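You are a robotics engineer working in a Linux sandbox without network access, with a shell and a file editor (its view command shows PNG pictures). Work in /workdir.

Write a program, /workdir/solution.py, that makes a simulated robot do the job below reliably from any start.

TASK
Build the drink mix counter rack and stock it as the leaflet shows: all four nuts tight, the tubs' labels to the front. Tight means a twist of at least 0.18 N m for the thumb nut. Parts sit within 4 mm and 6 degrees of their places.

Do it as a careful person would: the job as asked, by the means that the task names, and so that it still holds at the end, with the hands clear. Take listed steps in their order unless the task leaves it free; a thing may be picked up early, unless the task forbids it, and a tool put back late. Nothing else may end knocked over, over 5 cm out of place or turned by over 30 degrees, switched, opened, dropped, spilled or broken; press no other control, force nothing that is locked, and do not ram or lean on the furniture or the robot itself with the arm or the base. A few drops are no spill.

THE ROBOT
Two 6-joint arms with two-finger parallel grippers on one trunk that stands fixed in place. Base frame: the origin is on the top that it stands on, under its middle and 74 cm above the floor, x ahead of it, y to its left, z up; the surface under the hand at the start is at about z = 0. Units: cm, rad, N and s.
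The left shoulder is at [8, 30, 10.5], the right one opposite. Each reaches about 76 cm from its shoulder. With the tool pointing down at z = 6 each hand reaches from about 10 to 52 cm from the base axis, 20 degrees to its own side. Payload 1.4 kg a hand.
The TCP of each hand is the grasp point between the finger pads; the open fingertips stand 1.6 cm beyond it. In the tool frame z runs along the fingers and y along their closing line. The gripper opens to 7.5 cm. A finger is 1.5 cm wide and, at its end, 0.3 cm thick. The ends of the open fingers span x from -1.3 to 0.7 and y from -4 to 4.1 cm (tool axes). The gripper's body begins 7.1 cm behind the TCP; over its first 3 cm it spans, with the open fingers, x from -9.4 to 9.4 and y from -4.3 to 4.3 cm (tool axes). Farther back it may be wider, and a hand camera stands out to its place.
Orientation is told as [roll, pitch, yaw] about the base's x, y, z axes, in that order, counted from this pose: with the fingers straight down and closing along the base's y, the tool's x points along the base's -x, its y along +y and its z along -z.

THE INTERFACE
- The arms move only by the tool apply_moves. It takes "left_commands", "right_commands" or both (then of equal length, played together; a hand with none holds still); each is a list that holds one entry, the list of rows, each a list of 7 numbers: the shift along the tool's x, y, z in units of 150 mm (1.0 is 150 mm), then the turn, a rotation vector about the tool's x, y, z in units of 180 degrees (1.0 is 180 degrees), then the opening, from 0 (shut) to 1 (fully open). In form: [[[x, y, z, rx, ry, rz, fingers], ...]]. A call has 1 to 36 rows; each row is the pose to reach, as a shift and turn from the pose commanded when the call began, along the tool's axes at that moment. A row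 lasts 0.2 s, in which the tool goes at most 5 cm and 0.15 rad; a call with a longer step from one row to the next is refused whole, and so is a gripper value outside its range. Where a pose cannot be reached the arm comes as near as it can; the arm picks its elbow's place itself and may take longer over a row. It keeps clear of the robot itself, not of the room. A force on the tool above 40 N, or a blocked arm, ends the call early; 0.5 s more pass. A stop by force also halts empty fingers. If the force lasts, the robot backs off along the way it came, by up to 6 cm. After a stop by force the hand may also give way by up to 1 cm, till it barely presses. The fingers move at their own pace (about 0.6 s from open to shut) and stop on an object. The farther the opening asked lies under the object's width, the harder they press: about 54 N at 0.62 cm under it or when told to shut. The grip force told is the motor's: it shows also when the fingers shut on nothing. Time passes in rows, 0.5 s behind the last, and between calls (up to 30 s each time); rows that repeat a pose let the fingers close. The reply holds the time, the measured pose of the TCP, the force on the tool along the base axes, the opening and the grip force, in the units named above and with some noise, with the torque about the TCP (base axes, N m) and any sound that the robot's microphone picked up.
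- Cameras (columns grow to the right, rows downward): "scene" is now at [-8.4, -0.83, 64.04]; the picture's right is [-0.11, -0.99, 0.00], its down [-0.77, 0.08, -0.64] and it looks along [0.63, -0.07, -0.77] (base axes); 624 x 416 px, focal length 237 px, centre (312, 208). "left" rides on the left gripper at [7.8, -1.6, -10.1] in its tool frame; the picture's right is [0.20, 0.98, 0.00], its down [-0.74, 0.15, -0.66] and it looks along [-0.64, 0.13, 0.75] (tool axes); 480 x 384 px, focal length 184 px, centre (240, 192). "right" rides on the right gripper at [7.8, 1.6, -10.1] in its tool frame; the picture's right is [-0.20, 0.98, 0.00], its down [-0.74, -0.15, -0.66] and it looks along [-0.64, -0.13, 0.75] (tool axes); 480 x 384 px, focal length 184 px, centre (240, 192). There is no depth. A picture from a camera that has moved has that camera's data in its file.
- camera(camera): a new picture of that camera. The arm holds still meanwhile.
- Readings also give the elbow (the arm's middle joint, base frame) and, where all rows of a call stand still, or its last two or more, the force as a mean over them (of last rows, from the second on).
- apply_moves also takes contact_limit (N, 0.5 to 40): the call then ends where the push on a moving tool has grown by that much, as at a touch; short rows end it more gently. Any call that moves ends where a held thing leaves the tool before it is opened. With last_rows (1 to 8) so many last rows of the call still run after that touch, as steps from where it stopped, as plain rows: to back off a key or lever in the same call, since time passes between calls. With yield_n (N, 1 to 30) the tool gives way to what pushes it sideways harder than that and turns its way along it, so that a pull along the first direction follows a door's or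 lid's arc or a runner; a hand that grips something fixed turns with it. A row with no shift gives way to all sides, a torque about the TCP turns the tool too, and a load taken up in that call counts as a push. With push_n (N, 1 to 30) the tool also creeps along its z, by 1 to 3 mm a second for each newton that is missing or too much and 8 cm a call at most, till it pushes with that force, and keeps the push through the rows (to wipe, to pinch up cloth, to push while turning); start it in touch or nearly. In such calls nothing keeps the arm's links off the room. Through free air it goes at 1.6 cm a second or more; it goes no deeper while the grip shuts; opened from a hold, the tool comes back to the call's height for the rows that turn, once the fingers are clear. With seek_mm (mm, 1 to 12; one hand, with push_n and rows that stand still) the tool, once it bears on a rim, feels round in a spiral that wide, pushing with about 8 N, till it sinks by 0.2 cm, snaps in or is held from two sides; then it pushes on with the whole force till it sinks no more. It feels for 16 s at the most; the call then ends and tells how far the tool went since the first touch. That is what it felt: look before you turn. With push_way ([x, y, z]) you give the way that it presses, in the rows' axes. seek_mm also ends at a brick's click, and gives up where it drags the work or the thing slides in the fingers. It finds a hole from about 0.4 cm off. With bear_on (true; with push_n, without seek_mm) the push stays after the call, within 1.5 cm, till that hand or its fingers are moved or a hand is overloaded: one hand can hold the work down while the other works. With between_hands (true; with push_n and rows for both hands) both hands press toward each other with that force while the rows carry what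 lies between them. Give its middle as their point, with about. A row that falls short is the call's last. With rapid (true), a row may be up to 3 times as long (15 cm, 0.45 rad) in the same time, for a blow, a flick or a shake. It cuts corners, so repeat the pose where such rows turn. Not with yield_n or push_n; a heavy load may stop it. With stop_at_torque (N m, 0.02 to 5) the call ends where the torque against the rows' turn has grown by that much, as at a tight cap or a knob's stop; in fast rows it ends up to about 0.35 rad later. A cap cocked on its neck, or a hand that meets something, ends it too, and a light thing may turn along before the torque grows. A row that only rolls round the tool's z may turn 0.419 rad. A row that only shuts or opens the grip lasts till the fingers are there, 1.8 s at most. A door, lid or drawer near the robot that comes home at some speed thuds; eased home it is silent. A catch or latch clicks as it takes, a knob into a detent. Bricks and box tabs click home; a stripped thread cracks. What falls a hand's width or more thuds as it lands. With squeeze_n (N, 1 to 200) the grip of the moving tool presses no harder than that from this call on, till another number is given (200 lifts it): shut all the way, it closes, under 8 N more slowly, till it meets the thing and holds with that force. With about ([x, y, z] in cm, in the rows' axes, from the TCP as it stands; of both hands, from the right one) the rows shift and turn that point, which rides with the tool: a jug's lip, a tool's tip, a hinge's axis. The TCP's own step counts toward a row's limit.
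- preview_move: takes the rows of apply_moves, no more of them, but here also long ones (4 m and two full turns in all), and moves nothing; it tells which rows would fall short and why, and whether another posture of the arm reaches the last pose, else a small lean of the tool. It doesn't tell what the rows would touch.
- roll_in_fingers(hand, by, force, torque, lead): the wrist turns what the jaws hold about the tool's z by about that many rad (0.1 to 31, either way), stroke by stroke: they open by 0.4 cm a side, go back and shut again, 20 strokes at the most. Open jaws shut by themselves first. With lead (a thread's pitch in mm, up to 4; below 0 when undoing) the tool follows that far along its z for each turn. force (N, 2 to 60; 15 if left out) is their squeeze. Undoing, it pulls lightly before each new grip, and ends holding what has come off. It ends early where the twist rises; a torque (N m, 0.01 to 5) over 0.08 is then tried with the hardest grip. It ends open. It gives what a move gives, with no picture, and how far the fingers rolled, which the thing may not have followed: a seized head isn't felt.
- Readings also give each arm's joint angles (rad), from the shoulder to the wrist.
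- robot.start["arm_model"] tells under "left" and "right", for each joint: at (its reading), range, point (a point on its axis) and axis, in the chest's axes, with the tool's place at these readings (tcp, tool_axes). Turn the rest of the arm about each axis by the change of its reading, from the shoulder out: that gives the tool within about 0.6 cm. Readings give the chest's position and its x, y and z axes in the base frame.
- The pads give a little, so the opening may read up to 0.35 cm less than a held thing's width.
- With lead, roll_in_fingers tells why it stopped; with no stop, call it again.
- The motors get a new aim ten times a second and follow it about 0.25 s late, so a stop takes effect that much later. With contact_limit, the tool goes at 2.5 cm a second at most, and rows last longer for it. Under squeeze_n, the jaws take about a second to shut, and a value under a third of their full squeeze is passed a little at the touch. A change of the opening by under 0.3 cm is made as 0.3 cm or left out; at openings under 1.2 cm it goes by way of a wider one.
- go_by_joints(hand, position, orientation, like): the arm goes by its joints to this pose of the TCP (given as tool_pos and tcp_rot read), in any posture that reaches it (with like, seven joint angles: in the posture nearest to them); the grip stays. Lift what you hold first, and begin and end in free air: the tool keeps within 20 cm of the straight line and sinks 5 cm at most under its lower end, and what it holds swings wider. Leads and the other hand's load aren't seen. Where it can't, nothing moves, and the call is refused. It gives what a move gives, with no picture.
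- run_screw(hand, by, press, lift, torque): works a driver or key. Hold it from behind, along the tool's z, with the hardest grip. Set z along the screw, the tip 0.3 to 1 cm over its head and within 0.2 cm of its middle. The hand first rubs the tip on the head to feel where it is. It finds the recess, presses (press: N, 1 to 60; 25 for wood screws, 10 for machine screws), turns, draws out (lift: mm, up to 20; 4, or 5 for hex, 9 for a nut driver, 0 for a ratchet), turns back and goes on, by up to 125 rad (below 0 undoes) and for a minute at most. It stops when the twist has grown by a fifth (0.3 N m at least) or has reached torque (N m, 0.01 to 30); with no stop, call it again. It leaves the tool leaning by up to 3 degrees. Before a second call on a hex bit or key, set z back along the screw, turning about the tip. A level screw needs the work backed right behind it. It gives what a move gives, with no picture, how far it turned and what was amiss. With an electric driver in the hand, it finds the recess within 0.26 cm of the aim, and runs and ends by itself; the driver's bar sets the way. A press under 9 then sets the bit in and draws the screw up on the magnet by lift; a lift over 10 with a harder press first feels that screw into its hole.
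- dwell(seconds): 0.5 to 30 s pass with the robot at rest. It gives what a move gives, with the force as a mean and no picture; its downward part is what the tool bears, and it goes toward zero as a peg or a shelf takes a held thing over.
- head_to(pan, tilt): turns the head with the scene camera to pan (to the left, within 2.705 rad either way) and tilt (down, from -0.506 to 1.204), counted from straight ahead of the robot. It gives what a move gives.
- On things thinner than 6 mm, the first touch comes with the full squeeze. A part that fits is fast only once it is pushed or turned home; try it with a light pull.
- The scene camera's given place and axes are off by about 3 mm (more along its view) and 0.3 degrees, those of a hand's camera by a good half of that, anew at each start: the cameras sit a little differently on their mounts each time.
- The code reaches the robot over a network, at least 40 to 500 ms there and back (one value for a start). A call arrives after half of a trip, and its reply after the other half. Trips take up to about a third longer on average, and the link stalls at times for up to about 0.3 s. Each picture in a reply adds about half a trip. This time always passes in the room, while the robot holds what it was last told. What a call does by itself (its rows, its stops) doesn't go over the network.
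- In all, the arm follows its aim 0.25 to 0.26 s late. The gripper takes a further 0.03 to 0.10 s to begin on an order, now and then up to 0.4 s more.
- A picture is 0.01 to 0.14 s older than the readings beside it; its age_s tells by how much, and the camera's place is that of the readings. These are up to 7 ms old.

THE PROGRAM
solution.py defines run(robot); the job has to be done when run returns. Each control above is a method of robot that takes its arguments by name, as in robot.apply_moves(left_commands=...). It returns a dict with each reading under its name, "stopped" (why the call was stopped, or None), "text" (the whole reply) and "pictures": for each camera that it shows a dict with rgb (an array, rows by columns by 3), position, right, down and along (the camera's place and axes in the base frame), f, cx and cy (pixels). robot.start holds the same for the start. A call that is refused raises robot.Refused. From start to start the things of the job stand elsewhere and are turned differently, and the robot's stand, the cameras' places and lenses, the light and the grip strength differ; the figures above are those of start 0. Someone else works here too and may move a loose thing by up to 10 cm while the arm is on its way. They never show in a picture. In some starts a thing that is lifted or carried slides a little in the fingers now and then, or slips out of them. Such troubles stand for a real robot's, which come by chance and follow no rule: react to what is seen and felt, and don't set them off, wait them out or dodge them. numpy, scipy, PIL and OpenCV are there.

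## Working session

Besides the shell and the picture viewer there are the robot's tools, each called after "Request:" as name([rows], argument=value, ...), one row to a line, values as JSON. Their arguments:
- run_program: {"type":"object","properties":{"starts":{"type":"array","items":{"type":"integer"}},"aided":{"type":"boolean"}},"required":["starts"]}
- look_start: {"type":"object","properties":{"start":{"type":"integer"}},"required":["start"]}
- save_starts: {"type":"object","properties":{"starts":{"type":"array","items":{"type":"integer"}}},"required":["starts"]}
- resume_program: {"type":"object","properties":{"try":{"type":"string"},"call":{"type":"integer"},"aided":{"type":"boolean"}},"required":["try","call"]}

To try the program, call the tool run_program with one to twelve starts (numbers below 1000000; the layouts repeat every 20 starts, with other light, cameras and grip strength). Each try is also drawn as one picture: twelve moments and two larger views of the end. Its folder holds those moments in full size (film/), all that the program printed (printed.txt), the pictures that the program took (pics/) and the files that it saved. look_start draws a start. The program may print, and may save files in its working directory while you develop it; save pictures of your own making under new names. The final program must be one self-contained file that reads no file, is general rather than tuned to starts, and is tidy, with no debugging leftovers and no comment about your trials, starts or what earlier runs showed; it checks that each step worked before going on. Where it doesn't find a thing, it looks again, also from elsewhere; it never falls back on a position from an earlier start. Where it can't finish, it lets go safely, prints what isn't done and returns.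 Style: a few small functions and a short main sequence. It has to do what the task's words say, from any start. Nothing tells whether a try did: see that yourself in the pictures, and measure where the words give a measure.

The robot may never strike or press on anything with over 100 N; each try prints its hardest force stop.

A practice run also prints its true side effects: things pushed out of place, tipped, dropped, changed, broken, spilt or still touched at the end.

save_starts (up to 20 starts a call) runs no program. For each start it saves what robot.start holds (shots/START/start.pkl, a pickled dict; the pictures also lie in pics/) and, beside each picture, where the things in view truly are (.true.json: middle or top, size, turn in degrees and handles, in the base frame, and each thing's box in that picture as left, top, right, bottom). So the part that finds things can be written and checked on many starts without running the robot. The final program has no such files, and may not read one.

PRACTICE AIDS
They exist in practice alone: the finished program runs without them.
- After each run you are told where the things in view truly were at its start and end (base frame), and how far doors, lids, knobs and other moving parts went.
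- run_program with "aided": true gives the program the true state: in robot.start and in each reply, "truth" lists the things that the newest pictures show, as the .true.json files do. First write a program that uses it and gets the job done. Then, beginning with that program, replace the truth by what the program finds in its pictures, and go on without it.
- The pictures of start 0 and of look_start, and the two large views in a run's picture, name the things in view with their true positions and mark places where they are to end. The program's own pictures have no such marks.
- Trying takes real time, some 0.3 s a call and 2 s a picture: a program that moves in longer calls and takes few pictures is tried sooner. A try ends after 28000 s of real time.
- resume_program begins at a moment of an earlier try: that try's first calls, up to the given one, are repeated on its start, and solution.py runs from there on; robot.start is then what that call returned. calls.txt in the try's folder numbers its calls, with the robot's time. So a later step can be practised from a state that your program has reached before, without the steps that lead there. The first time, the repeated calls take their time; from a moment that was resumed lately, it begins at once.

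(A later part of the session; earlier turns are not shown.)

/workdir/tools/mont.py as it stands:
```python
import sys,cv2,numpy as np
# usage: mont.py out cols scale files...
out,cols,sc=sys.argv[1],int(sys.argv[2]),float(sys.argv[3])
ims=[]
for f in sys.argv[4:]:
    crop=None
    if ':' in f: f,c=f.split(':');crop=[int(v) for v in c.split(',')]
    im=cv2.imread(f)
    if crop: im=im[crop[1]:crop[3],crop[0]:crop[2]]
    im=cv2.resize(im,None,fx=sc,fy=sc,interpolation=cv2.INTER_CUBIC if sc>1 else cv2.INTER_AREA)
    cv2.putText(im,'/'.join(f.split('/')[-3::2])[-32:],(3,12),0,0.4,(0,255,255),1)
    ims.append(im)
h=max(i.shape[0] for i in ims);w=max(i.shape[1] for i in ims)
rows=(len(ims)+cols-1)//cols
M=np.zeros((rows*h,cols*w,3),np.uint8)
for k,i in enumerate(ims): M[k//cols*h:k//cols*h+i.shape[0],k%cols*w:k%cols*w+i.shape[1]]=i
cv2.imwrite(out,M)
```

View /workdir/view/a.png

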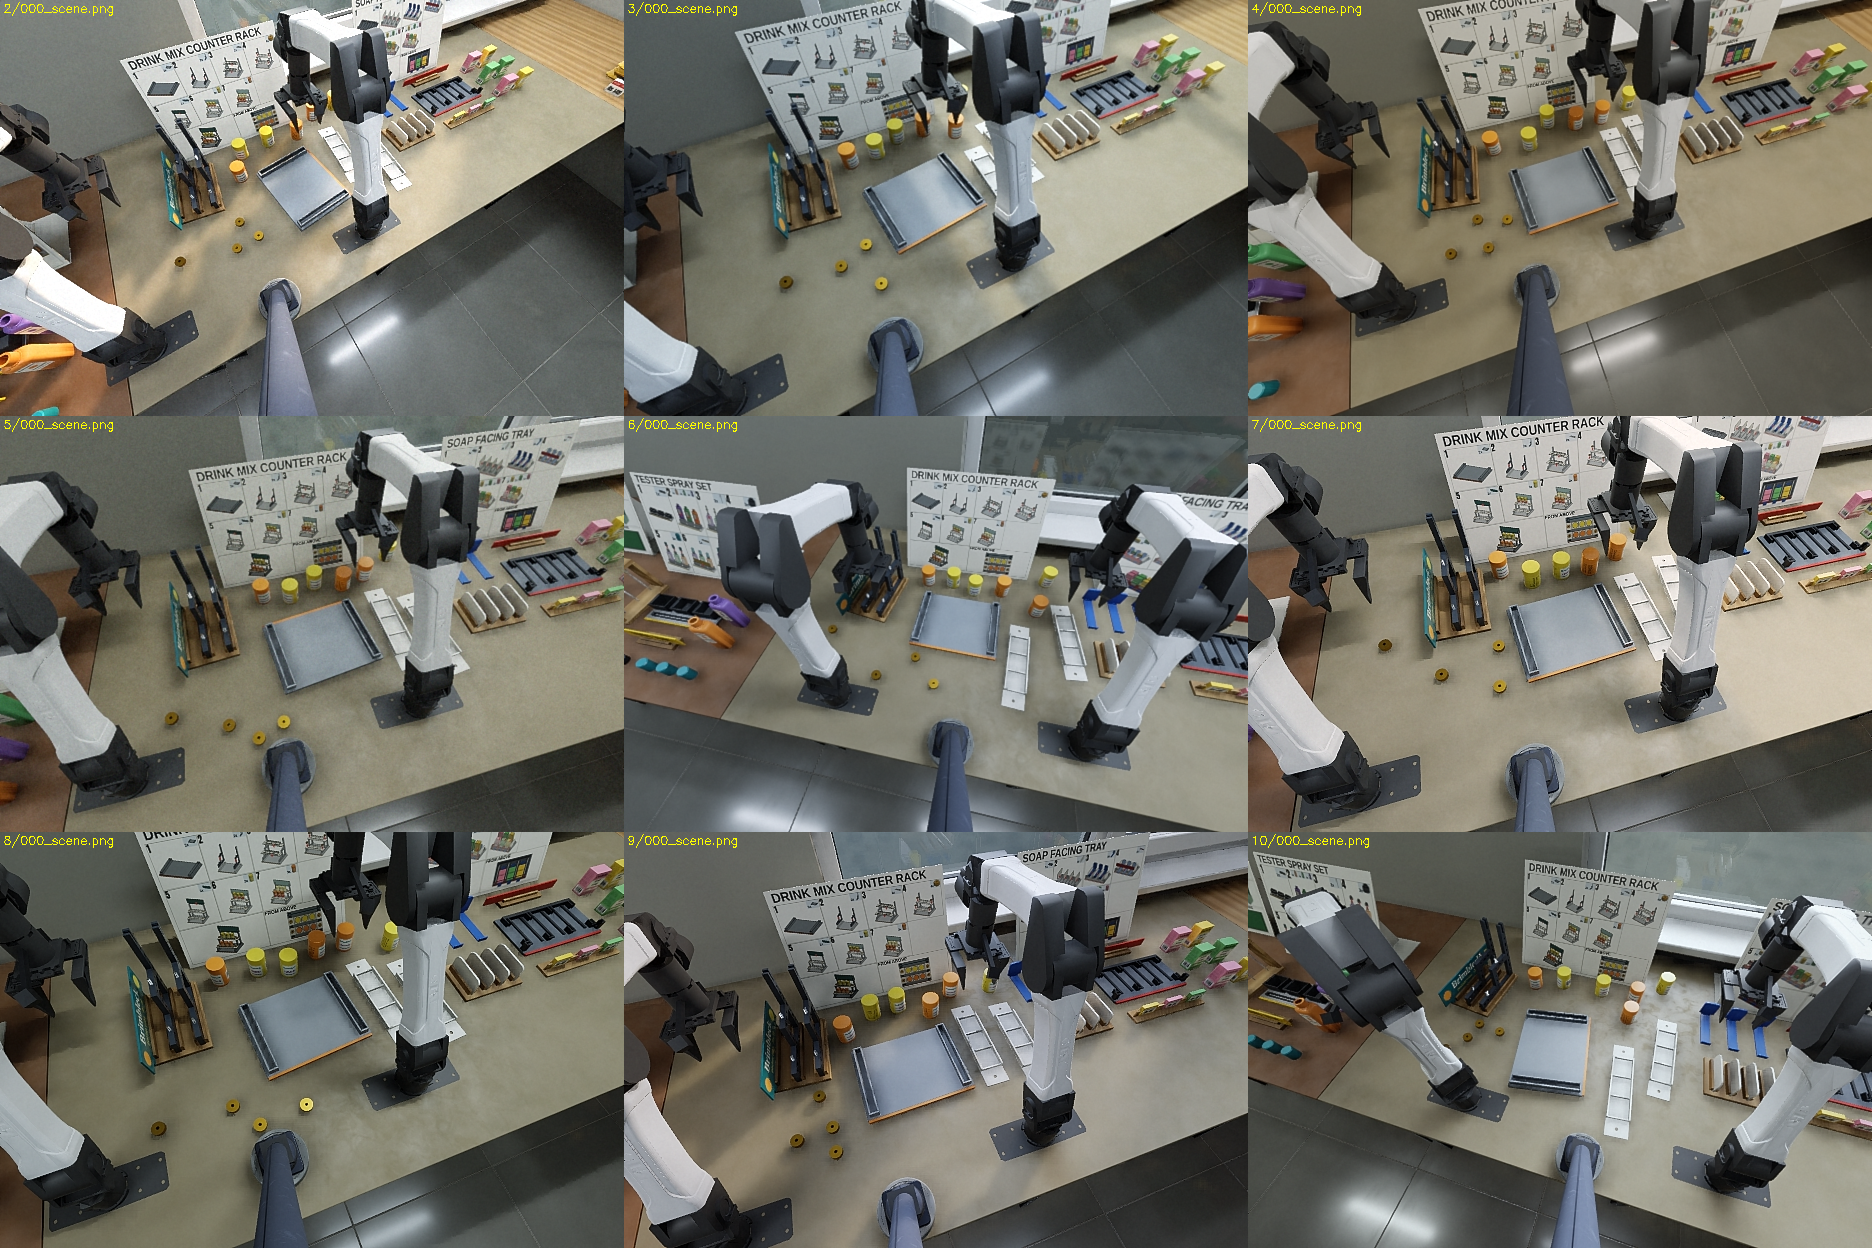

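```bash
cd /workdir; cat > tools/kin.py <<'E'
import numpy as np,pickle
from scipy.spatial.transform import Rotation as Rot
from scipy.optimize import least_squares
R0=np.diag([-1.,1,-1])
def rpy(r,p,y): return Rot.from_euler('xyz',[r,p,y]).as_matrix()@R0
class Arm:
    def __init__(s,m,chest=(0,0,10.5)):
        s.at=np.array(m['at']);s.rng=np.array(m['range']);s.pt=np.array(m['point'])+chest;s.ax=np.array(m['axis'])
        s.tcp=np.array(m['tcp'])+chest;s.R=np.array(m['tool_axes']).T
        s.idx=[0,1,3,4,5,6]
    def fk(s,q,pts=False):
        R=np.eye(3);t=np.zeros(3);P=[]
        for i in s.idx:
            P.append(R@s.pt[i]+t)
            Ri=Rot.from_rotvec(s.ax[i]/np.linalg.norm(s.ax[i])*(q[i]-s.at[i])).as_matrix()
            t=t+R@(s.pt[i]-Ri@s.pt[i]);R=R@Ri
        if pts: return P
        return R@s.tcp+t,R@s.R
    def ik(s,p,R,q0=None):
        q0=s.at if q0 is None else q0
        def f(x):
            q=np.zeros(7);q[s.idx]=x
            pp,RR=s.fk(q)
            return np.r_[pp-p,20*Rot.from_matrix(RR@R.T).as_rotvec()]
        lo,hi=s.rng[s.idx].T
        r=least_squares(f,np.clip(q0[s.idx],lo+1e-3,hi-1e-3),bounds=(lo,hi))
        q=np.zeros(7);q[s.idx]=r.x
        return q,np.linalg.norm(r.fun)
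if __name__=='__main__':
    st=pickle.load(open('shots/0/start.pkl','rb'))
    A=Arm(st['arm_model']['left'])
    for pitch in [0,-10,-20,-30,-45,-60,-90]:
        print('pitch',pitch)
        for z in [1,6,12,16,20,24,28,32,36,40]:
            ok=[r for r in range(6,80,2) if A.ik(np.array([6+r,30,z]),rpy(0,np.radians(pitch),0))[1]<0.05]
            print('  z',z,ok[:1],ok[-1:],len(ok))
E
python3 tools/kin.py
```

```text
pitch 0
  z 1 [6] [46] 21
  z 6 [6] [44] 20
  z 12 [6] [38] 17
  z 16 [14] [32] 10
  z 20 [] [] 0
  z 24 [] [] 0
  z 28 [] [] 0
  z 32 [] [] 0
  z 36 [] [] 0
  z 40 [] [] 0
pitch -10
  z 1 [6] [50] 23
  z 6 [6] [48] 22
  z 12 [6] [44] 20
  z 16 [10] [40] 16
  z 20 [16] [34] 10
  z 24 [] [] 0
  z 28 [] [] 0
  z 32 [] [] 0
  z 36 [] [] 0
  z 40 [] [] 0
pitch -20
  z 1 [6] [54] 25
  z 6 [6] [52] 24
  z 12 [6] [50] 23
  z 16 [8] [48] 21
  z 20 [12] [44] 17
  z 24 [18] [38] 11
  z 28 [] [] 0
  z 32 [] [] 0
  z 36 [] [] 0
  z 40 [] [] 0
pitch -30
  z 1 [6] [60] 28
  z 6 [6] [58] 27
  z 12 [6] [54] 25
  z 16 [6] [52] 24
  z 20 [8] [50] 22
  z 24 [12] [46] 18
  z 28 [18] [40] 12
  z 32 [] [] 0
  z 36 [] [] 0
  z 40 [] [] 0
pitch -45
  z 1 [14] [66] 27
  z 6 [10] [64] 28
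  z 12 [6] [62] 29
  z 16 [6] [60] 28
  z 20 [6] [58] 27
  z 24 [8] [54] 24
  z 28 [10] [50] 21
  z 32 [14] [46] 17
  z 36 [20] [38] 10
  z 40 [] [] 0
pitch -60
  z 1 [28] [70] 22
  z 6 [18] [70] 27
  z 12 [14] [68] 28
  z 16 [10] [66] 29
  z 20 [6] [64] 30
  z 24 [6] [62] 29
  z 28 [6] [60] 28
  z 32 [6] [56] 26
  z 36 [10] [50] 21
  z 40 [14] [44] 16
pitch -90
  z 1 [52] [76] 13
  z 6 [44] [76] 17
  z 12 [34] [76] 22
  z 16 [24] [76] 27
  z 20 [22] [74] 27
  z 24 [20] [74] 28
  z 28 [14] [72] 30
  z 32 [6] [70] 33
  z 36 [6] [68] 32
  z 40 [6] [64] 30
```

```bash
cd /workdir; python3 tools/mont.py view/a.png 1 3 shots/0/pics/000_scene.png:200,70,520,300;  python3 - <<'E'
import pickle,numpy as np
st=pickle.load(open('shots/0/start.pkl','rb'))
c=st['pictures']['scene']
def bp(u,v,z=0):
    d=c['along']+c['right']*(u-c['cx'])/c['f']+c['down']*(v-c['cy'])/c['f']
    return c['position']+d*(z-c['position'][2])/d[2]
print(bp(278,187),bp(330,182),bp(385,176))
for z in [20,22,24,26,28,30]: print(z,bp(265,98,z),bp(385,93,z))
E
```

```text
[55.59726919  5.11782134  0.        ] [ 56.13838398 -14.79328932   0.        ] [ 57.12929693 -36.81948967   0.        ]
20 [84.69731328  7.44606861 20.        ] [ 83.74547356 -40.20749276  20.        ]
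22 [80.46946072  7.07022535 22.        ] [ 79.56084715 -38.41923241  22.        ]
24 [76.24160817  6.69438209 24.        ] [ 75.37622074 -36.63097207  24.        ]
26 [72.01375561  6.31853883 26.        ] [ 71.19159433 -34.84271173  26.        ]
28 [67.78590306  5.94269556 28.        ] [ 67.00696792 -33.05445138  28.        ]
30 [63.5580505  5.5668523 30.       ] [ 62.82234151 -31.26619104  30.        ]
```

View /workdir/view/a.png

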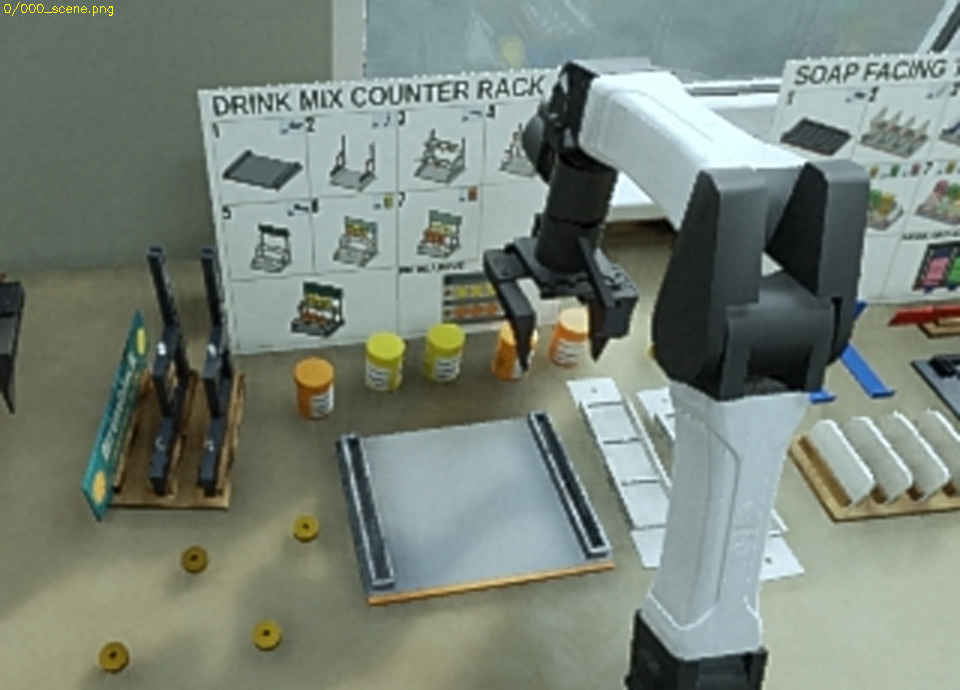

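```bash
cd /workdir; cat > tools/explib.py <<'E'
import numpy as np,pickle,cv2
from scipy.spatial.transform import Rotation as Rot
R0=np.diag([-1.,1,-1])
def rpy(r,p,y): return Rot.from_euler('xyz',[r,p,y]).as_matrix()@R0
def rpyd(r,p,y): return rpy(*np.radians([r,p,y]))
def torpy(R): return Rot.from_matrix(R@R0.T).as_euler('xyz')
LOG=[]
class Hand:
    def __init__(s,robot,n):
        s.r=robot;s.n=n;s.last=robot.start;s.p,s.R=s.meas();s.g=1.0
    def meas(s): return np.array(s.last[s.n+'_tool_pos'],float),rpy(*s.last[s.n+'_tcp_rot'])
    def rep(s,tag=''):
        p,R=s.meas()
        print(tag,s.n,'t',s.last['t'],'cmd',s.p.round(2),'err',(p-s.p).round(2),np.degrees(Rot.from_matrix(R@s.R.T).as_rotvec()).round(2),'F',s.last[s.n+'_ft_force'],'gap',s.last[s.n+'_finger_gap'],s.last['stopped'])
    def joints(s,p,R,**k):
        s.last=s.r.go_by_joints(hand=s.n,position=[float(v) for v in p],orientation=[float(v) for v in torpy(R)],**k)
        s.p=np.array(p,float);s.R=R;s.rep('J')
    def move(s,p,R=None,g=None,step=3.,ang=.14,hold=0,**k):
        p=np.array(p,float);R=s.R if R is None else R
        if g is not None: s.g=g
        while True:
            d=s.R.T@(p-s.p);w=Rot.from_matrix(s.R.T@R).as_rotvec()
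            n=max(1,int(np.ceil(max(np.linalg.norm(d)/step,np.linalg.norm(w)/ang))))
            m=min(n,36-hold)
            rows=[[*(d*i/n/15),*(w*i/n/np.pi),s.g] for i in range(1,m+1)]
            rows+=[rows[-1]]*hold
            s.last=s.r.apply_moves(**{s.n+'_commands':[[[float(v) for v in r] for r in rows]]},**k)
            s.p=s.p+s.R@d*m/n;s.R=s.R@Rot.from_rotvec(w*m/n).as_matrix()
            if m==n or s.last['stopped']: break
        s.rep('M');return s.last
    def pic(s,cam=None,tag=''):
        cam=cam or s.n
        r=s.r.camera(camera=cam);s.last=r
        d={k:v for k,v in r.items() if k!='pictures'};d['pic']=r['pictures'][cam];d['cam']=cam;d['tag']=tag
        LOG.append(d);return d
def save(): pickle.dump(LOG,open('log.pkl','wb'))
E
cat > tools/e1.py <<'E'
def run(robot):
    L=Hand(robot,'left');H=Hand(robot,'right')
    H.move(H.p,hold=2);print(H.last['text']);print(H.last.keys(),H.last['pictures'].keys())
    H.move([38,-30,22],rpyd(0,-35,0));print(H.last['text'])
    H.move([40,-20,26],rpyd(0,-60,10));H.pic()
    for z,x in [(30,56),(21,54)]:
        for y in ([-28,-19,-9,1] if z==30 else [1,-9,-19,-28]):
            H.move([x,y,z],rpyd(0,-78,0),hold=1);H.pic()
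    for y in [-25,-14,-3]:
        H.move([52,y,15],rpyd(0,-35,0),hold=1);H.pic()
    H.move([35,-30,25],rpyd(0,-35,0))
    H.move([20,-55,25],rpyd(0,-35,-60))
    H.pic('scene')
    print(H.last['text'])
    save()
E
cat tools/explib.py tools/e1.py > solution.py
```

```text
(no output)
```

Request:
run_program(starts=[0], aided=true)

```text
start 0: the program ran to its end; ended at 33 s after 29 calls; force stops 0; side effects: none; picture: runs/003_start0/film.png
truly, at the start (base frame, cm): counter rack base middle [30.5, -19.2, 1.3], turned -87.0 degrees; side frame middle [42.7, 11.4, 10.7], turned -98.0 degrees; side frame middle [42.0, 6.2, 10.7], turned -98.0 degrees; header sign middle [43.4, 16.5, 4.6], turned -8.0 degrees; small shelf middle [33.6, -38.0, 0.9], turned 0.0 degrees; orange drink mix tub middle [45.5, -4.6, 3.1], turned -54.0 degrees; orange drink mix tub middle [49.0, -29.0, 3.1], turned -50.0 degrees; orange drink mix tub middle [50.5, -36.5, 3.1], turned -105.0 degrees; small shelf middle [31.1, -46.7, 0.9], turned 4.0 degrees; lemon drink mix tub middle [48.9, -13.2, 3.1], turned -133.0 degrees; lemon drink mix tub middle [49.7, -20.4, 3.1], turned -77.0 degrees; lemon drink mix tub middle [49.5, -49.1, 3.1], turned 76.0 degrees; thumb nut middle [17.5, 16.0, 0.8], turned -64.0 degrees; thumb nut middle [26.5, 8.9, 0.8], turned -77.0 degrees; thumb nut middle [18.0, 2.3, 0.8], turned -60.0 degrees; thumb nut middle [28.7, -2.2, 0.8], turned -77.0 degrees
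truly, at the end (base frame, cm): counter rack base middle [30.5, -19.2, 1.3], turned -87.0 degrees; side frame middle [42.7, 11.4, 10.7], turned -98.0 degrees; side frame middle [42.1, 7.2, 10.7], turned -98.0 degrees; header sign middle [43.4, 16.5, 4.6], turned -8.0 degrees; small shelf middle [33.6, -38.0, 0.9], turned 0.0 degrees; orange drink mix tub middle [45.5, -4.6, 3.1], turned -54.0 degrees; orange drink mix tub middle [49.0, -29.0, 3.1], turned -50.0 degrees; orange drink mix tub middle [50.5, -36.5, 3.1], turned -105.0 degrees; small shelf middle [31.1, -46.7, 0.9], turned 4.0 degrees; lemon drink mix tub middle [48.9, -13.2, 3.1], turned -133.0 degrees; lemon drink mix tub middle [49.7, -20.4, 3.1], turned -77.0 degrees; lemon drink mix tub middle [49.5, -49.1, 3.1], turned 76.0 degrees; thumb nut middle [17.5, 16.0, 0.8], turned -64.0 degrees; thumb nut middle [26.5, 8.9, 0.8], turned -77.0 degrees; thumb nut middle [18.0, 2.3, 0.8], turned -60.0 degrees; thumb nut middle [28.7, -2.2, 0.8], turned -77.0 degrees
 axes', 'head pan, tilt', 'truth', 'pictures']) dict_keys([])
M right t 2.9 cmd [ 38. -30.  22.] err [ 0.05  0.01 -0.11] [ 0.14  0.39 -0.13] F [1.4, 0.0, 2.1] gap 7.5 None
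t: 2.9
left_tool_pos: [39.85, 29.58, 11.4]
left_tcp_rot: [-0.007, 0.009, -0.002]
left_ft_force: [0.1, -0.6, -0.1]
left_torque: [0.0, -0.01, 0.0]
left_finger_gap: 7.5
left_grip_force: 0.1
left_joint angles: [0.009, 0.442, 0.0, 1.33, 1.381, 1.564, 0.007]
left_elbow: [19.3, 29.9, 34.4]
right_tool_pos: [38.05, -29.99, 21.89]
right_tcp_rot: [0.003, -0.604, -0.004]
right_ft_force: [1.4, 0.0, 2.1]
right_torque: [0.02, 0.06, -0.01]
right_finger_gap: 7.5
right_grip_force: 0.0
right_joint angles: [0.0, -0.152, 0.0, 1.658, 1.031, 1.569, 0.003]
right_elbow: [4.0, -30.0, 36.6]
right joints allow a turn about the tool's z of: [2.094, -2.094]
chest position: [-0.01, -0.01, 10.5]
chest axes: [[1.0, 0.0, 0.0], [0.0, 1.0, 0.0], [0.0, 0.0, 1.0]]
head pan, tilt: [-0.108, 0.881]
M right t 4.4 cmd [ 40. -20.  26.] err [ 0.12 -0.09 -0.12] [-0.16  0.39 -0.06] F [1.6, -0.3, 2.4] gap 7.5 None
M right t 6.9 cmd [ 56. -28.  30.] err [-0.36  0.12 -0.1 ] [-0.    0.48 -0.  ] F [-2.0, -0.2, -1.7] gap 7.5 None
M right t 8.7 cmd [ 56. -19.  30.] err [-0.14 -0.1   0.15] [-0.22 -0.27  0.37] F [-0.8, -0.5, -1.5] gap 7.5 None
M right t 10.6 cmd [56. -9. 30.] err [-0.15 -0.27  0.32] [-0.08 -0.38  0.18] F [-3.4, -2.4, -1.1] gap 7.5 None
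M right t 12.6 cmd [56.  1. 30.] err [-0.03 -0.29  0.49] [ 0.12 -0.38  0.16] F [-3.2, -2.8, -2.7] gap 7.5 None
M right t 14.5 cmd [54.  1. 21.] err [0.48 0.02 1.06] [ 1.2  -1.37 -0.24] F [3.4, 1.9, 2.4] gap 7.5 None
M right t 16.5 cmd [54. -9. 21.] err [ 0.08  0.19 -0.32] [-0.35  0.59  0.04] F [2.3, 1.7, 0.6] gap 7.5 None
M right t 18.4 cmd [ 54. -19.  21.] err [ 0.19  0.04 -0.34] [-0.24  0.71 -0.03] F [2.4, 0.2, 0.8] gap 7.5 None
M right t 20.4 cmd [ 54. -28.  21.] err [ 0.1   0.1  -0.28] [-0.05  0.71  0.06] F [1.9, 1.9, 0.6] gap 7.5 None
M right t 22.7 cmd [ 52. -25.  15.] err [-0.16 -0.26  0.36] [-0.   -0.58 -0.11] F [-3.3, 0.2, -1.0] gap 7.5 None
M right t 24.6 cmd [ 52. -14.  15.] err [-0.14 -0.05  0.27] [ 0.56 -0.41  0.17] F [-2.6, -2.0, -1.5] gap 7.5 None
M right t 26.6 cmd [52. -3. 15.] err [-0.01 -0.11  0.17] [ 0.61 -0.18  0.2 ] F [-4.8, -3.8, -2.9] gap 7.5 None
M right t 29.9 cmd [ 35. -30.  25.] err [ 0.27  0.17 -0.02] [-0.09 -0.29  0.05] F [1.7, 1.3, 2.6] gap 7.5 None
M right t 32.6 cmd [ 20. -55.  25.] err [ 0.04  0.24 -0.07] [0.34 0.2  0.7 ] F [-1.6, 2.1, -4.1] gap 7.5 None
taken
```

```bash
cd /workdir; ls runs/003_start0 runs/003_start0/pics | head -60; head -c 1500 runs/003_start0/printed.txt; python3 - <<'E'
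import pickle,cv2,numpy as np
L=pickle.load(open('runs/003_start0/log.pkl','rb'))
ims=[cv2.rotate(d['pic']['rgb'][:,:,::-1],cv2.ROTATE_180) for d in L if d['cam']=='right']
print(len(ims))
cv2.imwrite('view/a.png',np.vstack([np.hstack(ims[i:i+4]) for i in (0,4,8)]))
E
```

```text
runs/003_start0:
calls.txt
film
film.png
log.pkl
pics
printed.txt
solution.py

runs/003_start0/pics:
000_left.json
000_left.png
000_right.json
000_right.png
000_scene.json
000_scene.png
004_right.json
004_right.png
007_right.json
007_right.png
009_right.json
009_right.png
011_right.json
011_right.png
014_right.json
014_right.png
016_right.json
016_right.png
018_right.json
018_right.png
021_right.json
021_right.png
023_right.json
023_right.png
025_right.json
025_right.png
028_right.json
028_right.png
030_right.json
030_right.png
034_scene.json
034_scene.png
M right t 1.2 cmd [ 39.82 -29.63  12.02] err [ 0.01  0.02 -0.01] [ 0.06 -0.06 -0.  ] F [-0.1, -0.4, -0.6] gap 7.5 None
t: 1.2
left_tool_pos: [39.85, 29.58, 11.4]
left_tcp_rot: [-0.007, 0.009, -0.002]
left_ft_force: [-0.3, 0.2, 0.1]
left_mean force: [0.14, -0.13, -0.29]
left_torque: [-0.01, 0.0, 0.0]
left_finger_gap: 7.5
left_grip_force: 0.1
left_joint angles: [0.009, 0.442, 0.0, 1.33, 1.381, 1.564, 0.007]
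left_elbow: [19.3, 29.9, 34.4]
right_tool_pos: [39.83, -29.61, 12.01]
right_tcp_rot: [0.004, 0.025, -0.005]
right_ft_force: [-0.1, -0.4, -0.6]
right_mean force: [-0.1, 0.04, 0.06]
right_torque: [-0.01, 0.0, -0.01]
right_finger_gap: 7.5
right_grip_force: 0.1
right_joint angles: [0.009, 0.457, 0.0, 1.283, 1.426, 1.567, 0.012]
right_elbow: [19.68, -29.91, 34.21]
right joints allow a turn about the tool's z of: [2.094, -2.094]
chest position: [-0.01, -0.01, 10.5]
chest axes: [[1.0, 0.0, 0.0], [0.0, 1.0, 0.0], [0.0, 0.0, 1.0]]
head pan, tilt: [-0.108, 0.881]
dict_keys(['stopped', 'text', 't', 'left_tool_pos', 'left_tcp_rot', 'left_ft_force', 'left_mean force', 'left_torque', 'left_finger_gap', 'left_grip_force', 'left_joint angles', 'left_elbow', 'right_tool_pos', 'right_tcp_rot', 'right_ft_force', 'right_mean force', 'right_torque', 'right_finger_gap', 'right_grip_force', 'right_joint angles', 'right_elbow', "right joints allow a turn about the tool's z of", 'chest position', 'chest axes', 'head pan, tilt', 'truth', 'pictures']) dict_keys([])
M right t 2.9 cmd [ 38. -30.  22.] e12
```

View /workdir/view/a.png

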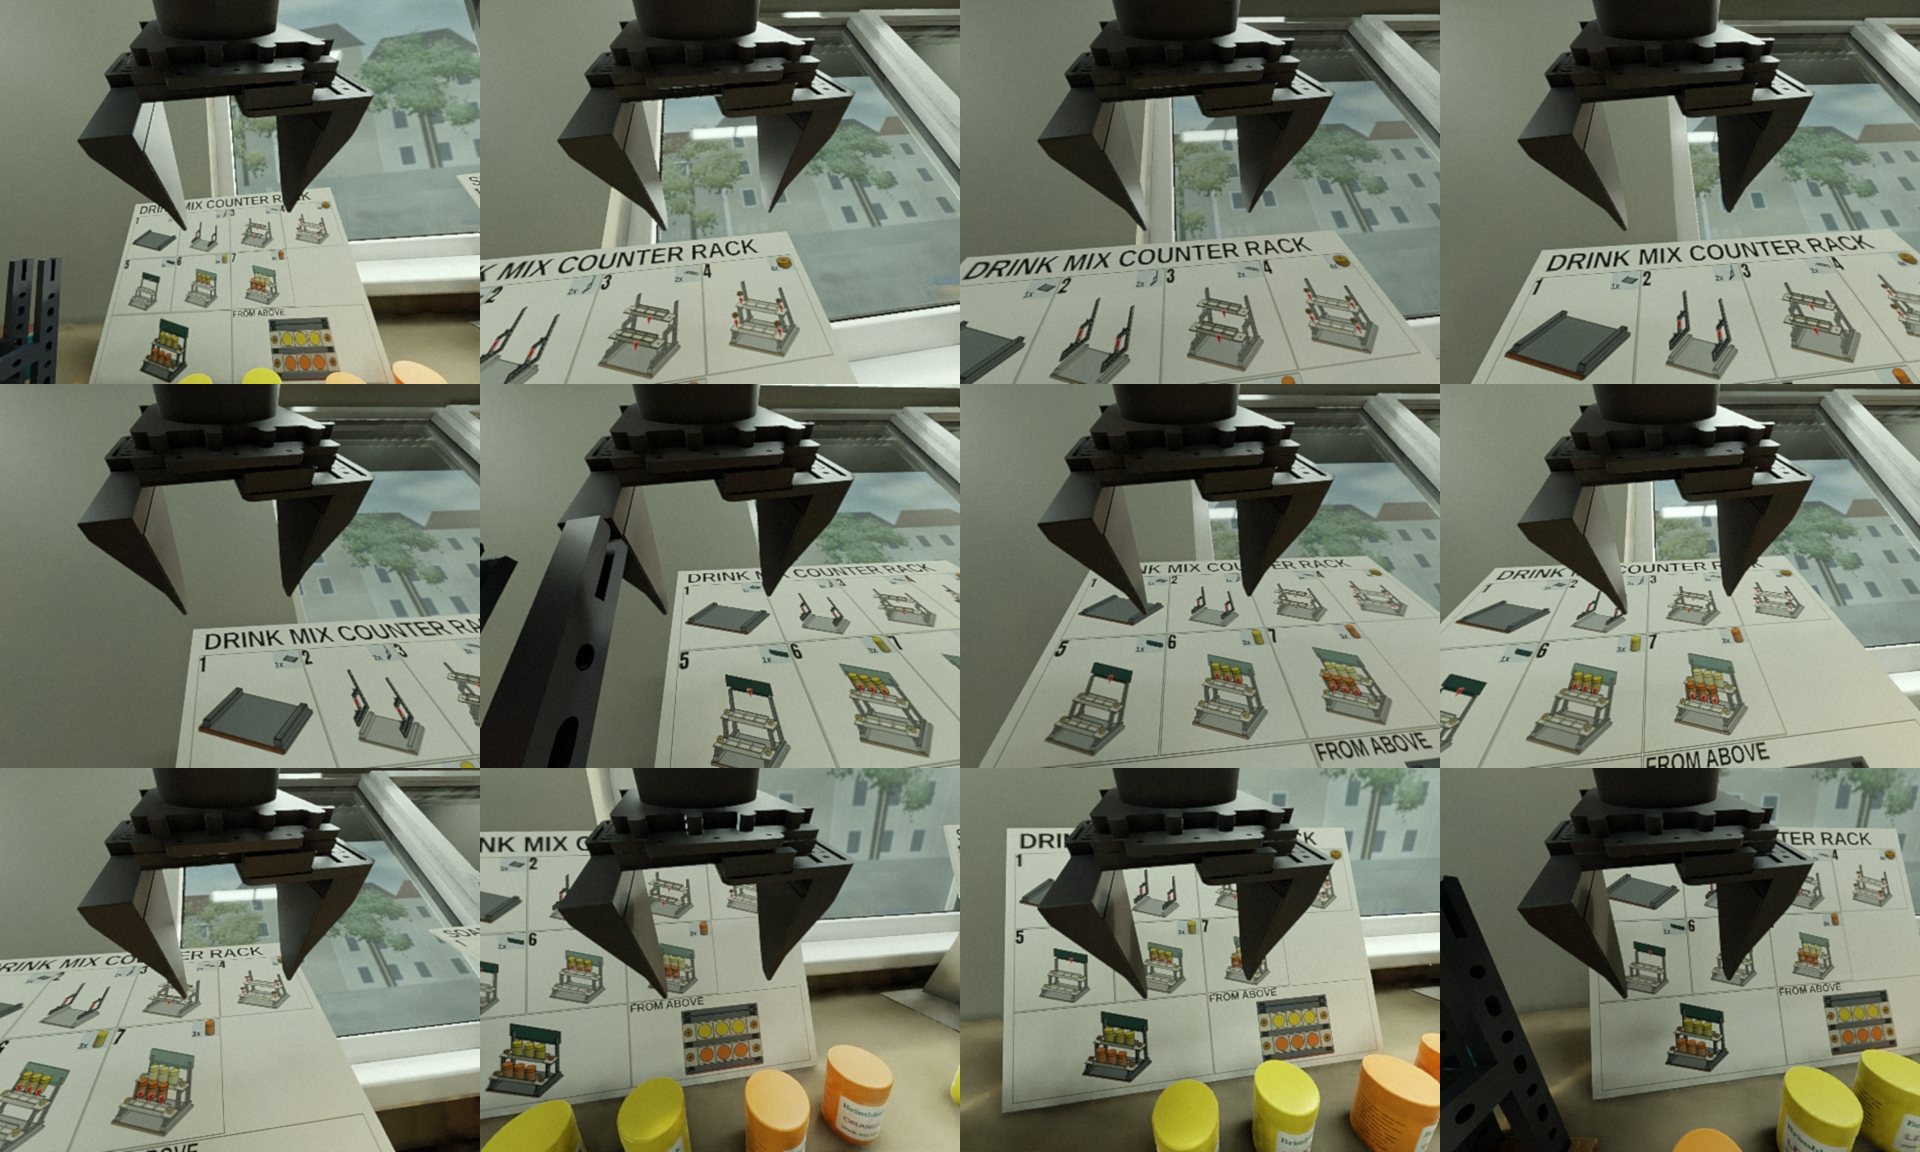

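```bash
cd /workdir; python3 - <<'E'
import pickle,cv2,numpy as np
L=pickle.load(open('runs/003_start0/log.pkl','rb'))
ims=[cv2.rotate(d['pic']['rgb'][:,:,::-1],cv2.ROTATE_180) for d in L if d['cam']=='right']
def c(i,x,y,w=130,h=130): return cv2.resize(ims[i][y:y+h,x:x+w],(520,520),interpolation=cv2.INTER_LANCZOS4)
a=[c(4,190,254),c(4,310,254),c(1,105,254),c(1,215,245),c(5,200,254),c(7,80,250),c(7,190,250),c(10,95,200),c(9,190,200)]
cv2.imwrite('view/a.png',np.vstack([np.hstack(a[i:i+3]) for i in (0,3,6)]))
E
```

```text
(no output)
```

View /workdir/view/a.png

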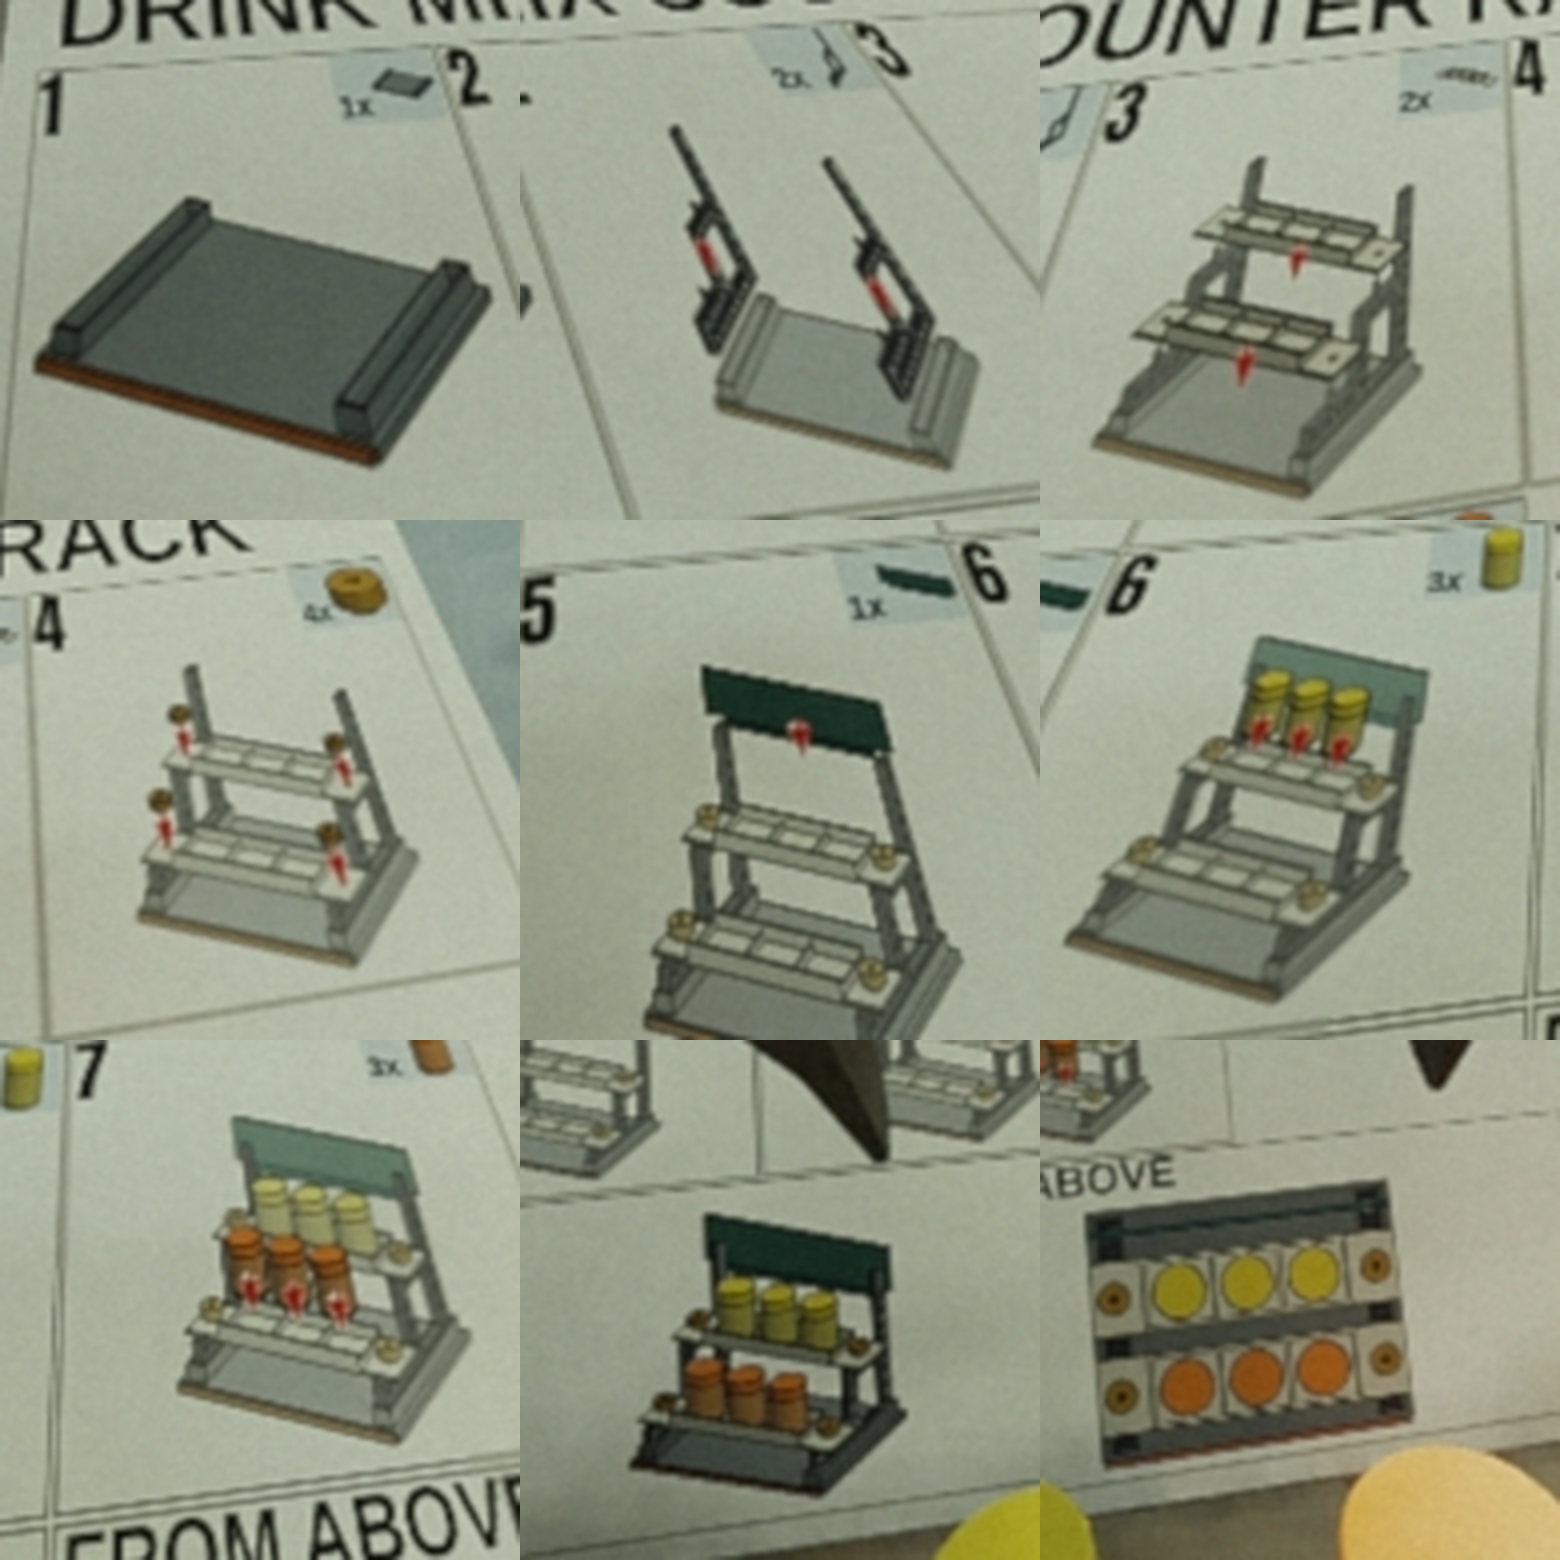

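View /workdir/runs/003_start0/film.png

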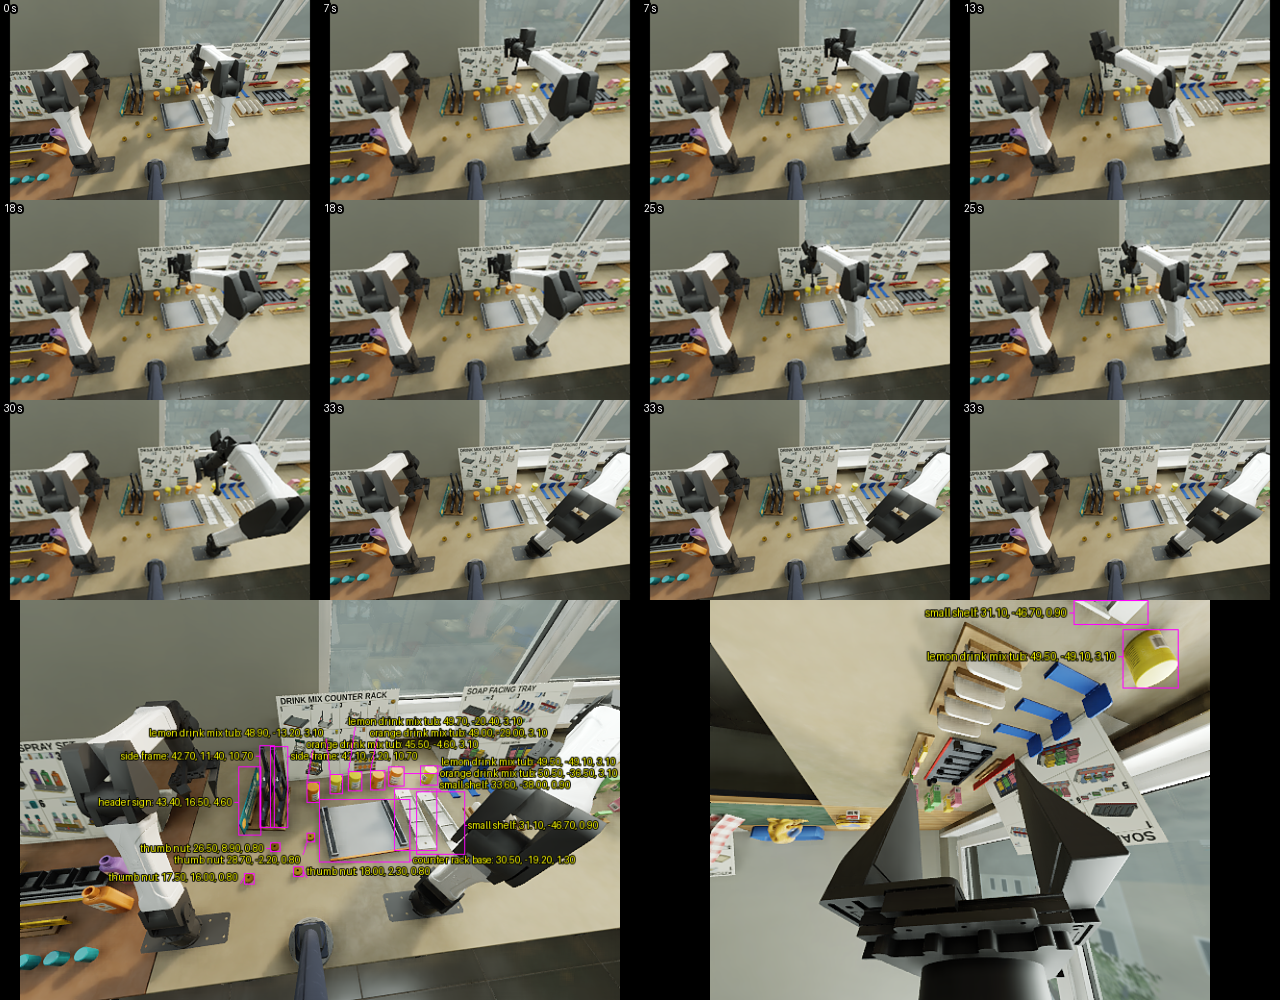

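```bash
cd /workdir; cat > tools/e2.py <<'E'
def run(robot):
    L=Hand(robot,'left');H=Hand(robot,'right')
    H.move([36,-30,16],rpyd(0,-15,0))
    for p,o in [([34,-19,16],(0,-10,0)),([28,-19,12],(0,0,0)),([26,-10,7],(0,0,0)),([40,-8,7],(0,0,0)),([28,-29,7],(0,0,0)),([30,-14,7],(0,-10,70)),([38,-12,7],(0,-10,70)),
                ([28,-40,7],(0,0,0)),([36,-42,12],(0,0,0)),([33,-42,7],(0,-10,-70)),([44,-31,9],(0,-20,0)),([44,-15,9],(0,-20,0)),
                ([36,-6,17],(0,-30,70)),([40,-2,20],(0,-40,80)),([42,-3,14],(0,-25,85)),([46,0,24],(0,-50,75)),([30,-10,20],(0,-30,50)),([31,0,5],(0,-5,50))]:
        H.move(p,rpyd(*o),hold=1);H.pic()
    H.move([30,-10,20],rpyd(0,-30,50))
    H.move([20,-55,25],rpyd(0,-35,-60))
    L.move([32,30,22],rpyd(0,-30,0))
    for p,o in [([40,24,24],(0,-35,-70)),([42,22,14],(0,-25,-85)),([30,22,22],(0,-35,-40)),([36,9,22],(0,-35,-10)),([40,9,26],(0,-45,-10)),([28,9,14],(0,-25,-10)),([19,16,4],(0,0,-10))]:
        L.move(p,rpyd(*o),hold=1);L.pic()
    L.move([25,30,22],rpyd(0,-30,0))
    L.move([20,55,25],rpyd(0,-35,60))
    H.pic('scene')
    save()
E
cat tools/explib.py tools/e2.py > solution.py
cat > tools/showlog.py <<'E'
import pickle,cv2,numpy as np,sys
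L=pickle.load(open(sys.argv[1]+'/log.pkl','rb'))
cols=int(sys.argv[2]);sc=float(sys.argv[3]);idx=eval('list('+sys.argv[4]+')')
ims=[]
for i in idx:
    d=L[i];im=d['pic']['rgb'][:,:,::-1].copy()
    if len(sys.argv)>5: im=(255*(im/255.)**float(sys.argv[5])).astype(np.uint8)
    im=cv2.resize(im,None,fx=sc,fy=sc,interpolation=cv2.INTER_CUBIC)
    cv2.putText(im,f"{i} {d.get('tag','')}",(3,14),0,0.5,(0,255,255),1);ims.append(im)
h=max(i.shape[0] for i in ims);w=max(i.shape[1] for i in ims)
M=np.zeros(((len(ims)+cols-1)//cols*h,cols*w,3),np.uint8)
for k,i in enumerate(ims): M[k//cols*h:k//cols*h+i.shape[0],k%cols*w:k%cols*w+i.shape[1]]=i
cv2.imwrite('view/a.png',M)
E
```

```text
(no output)
```

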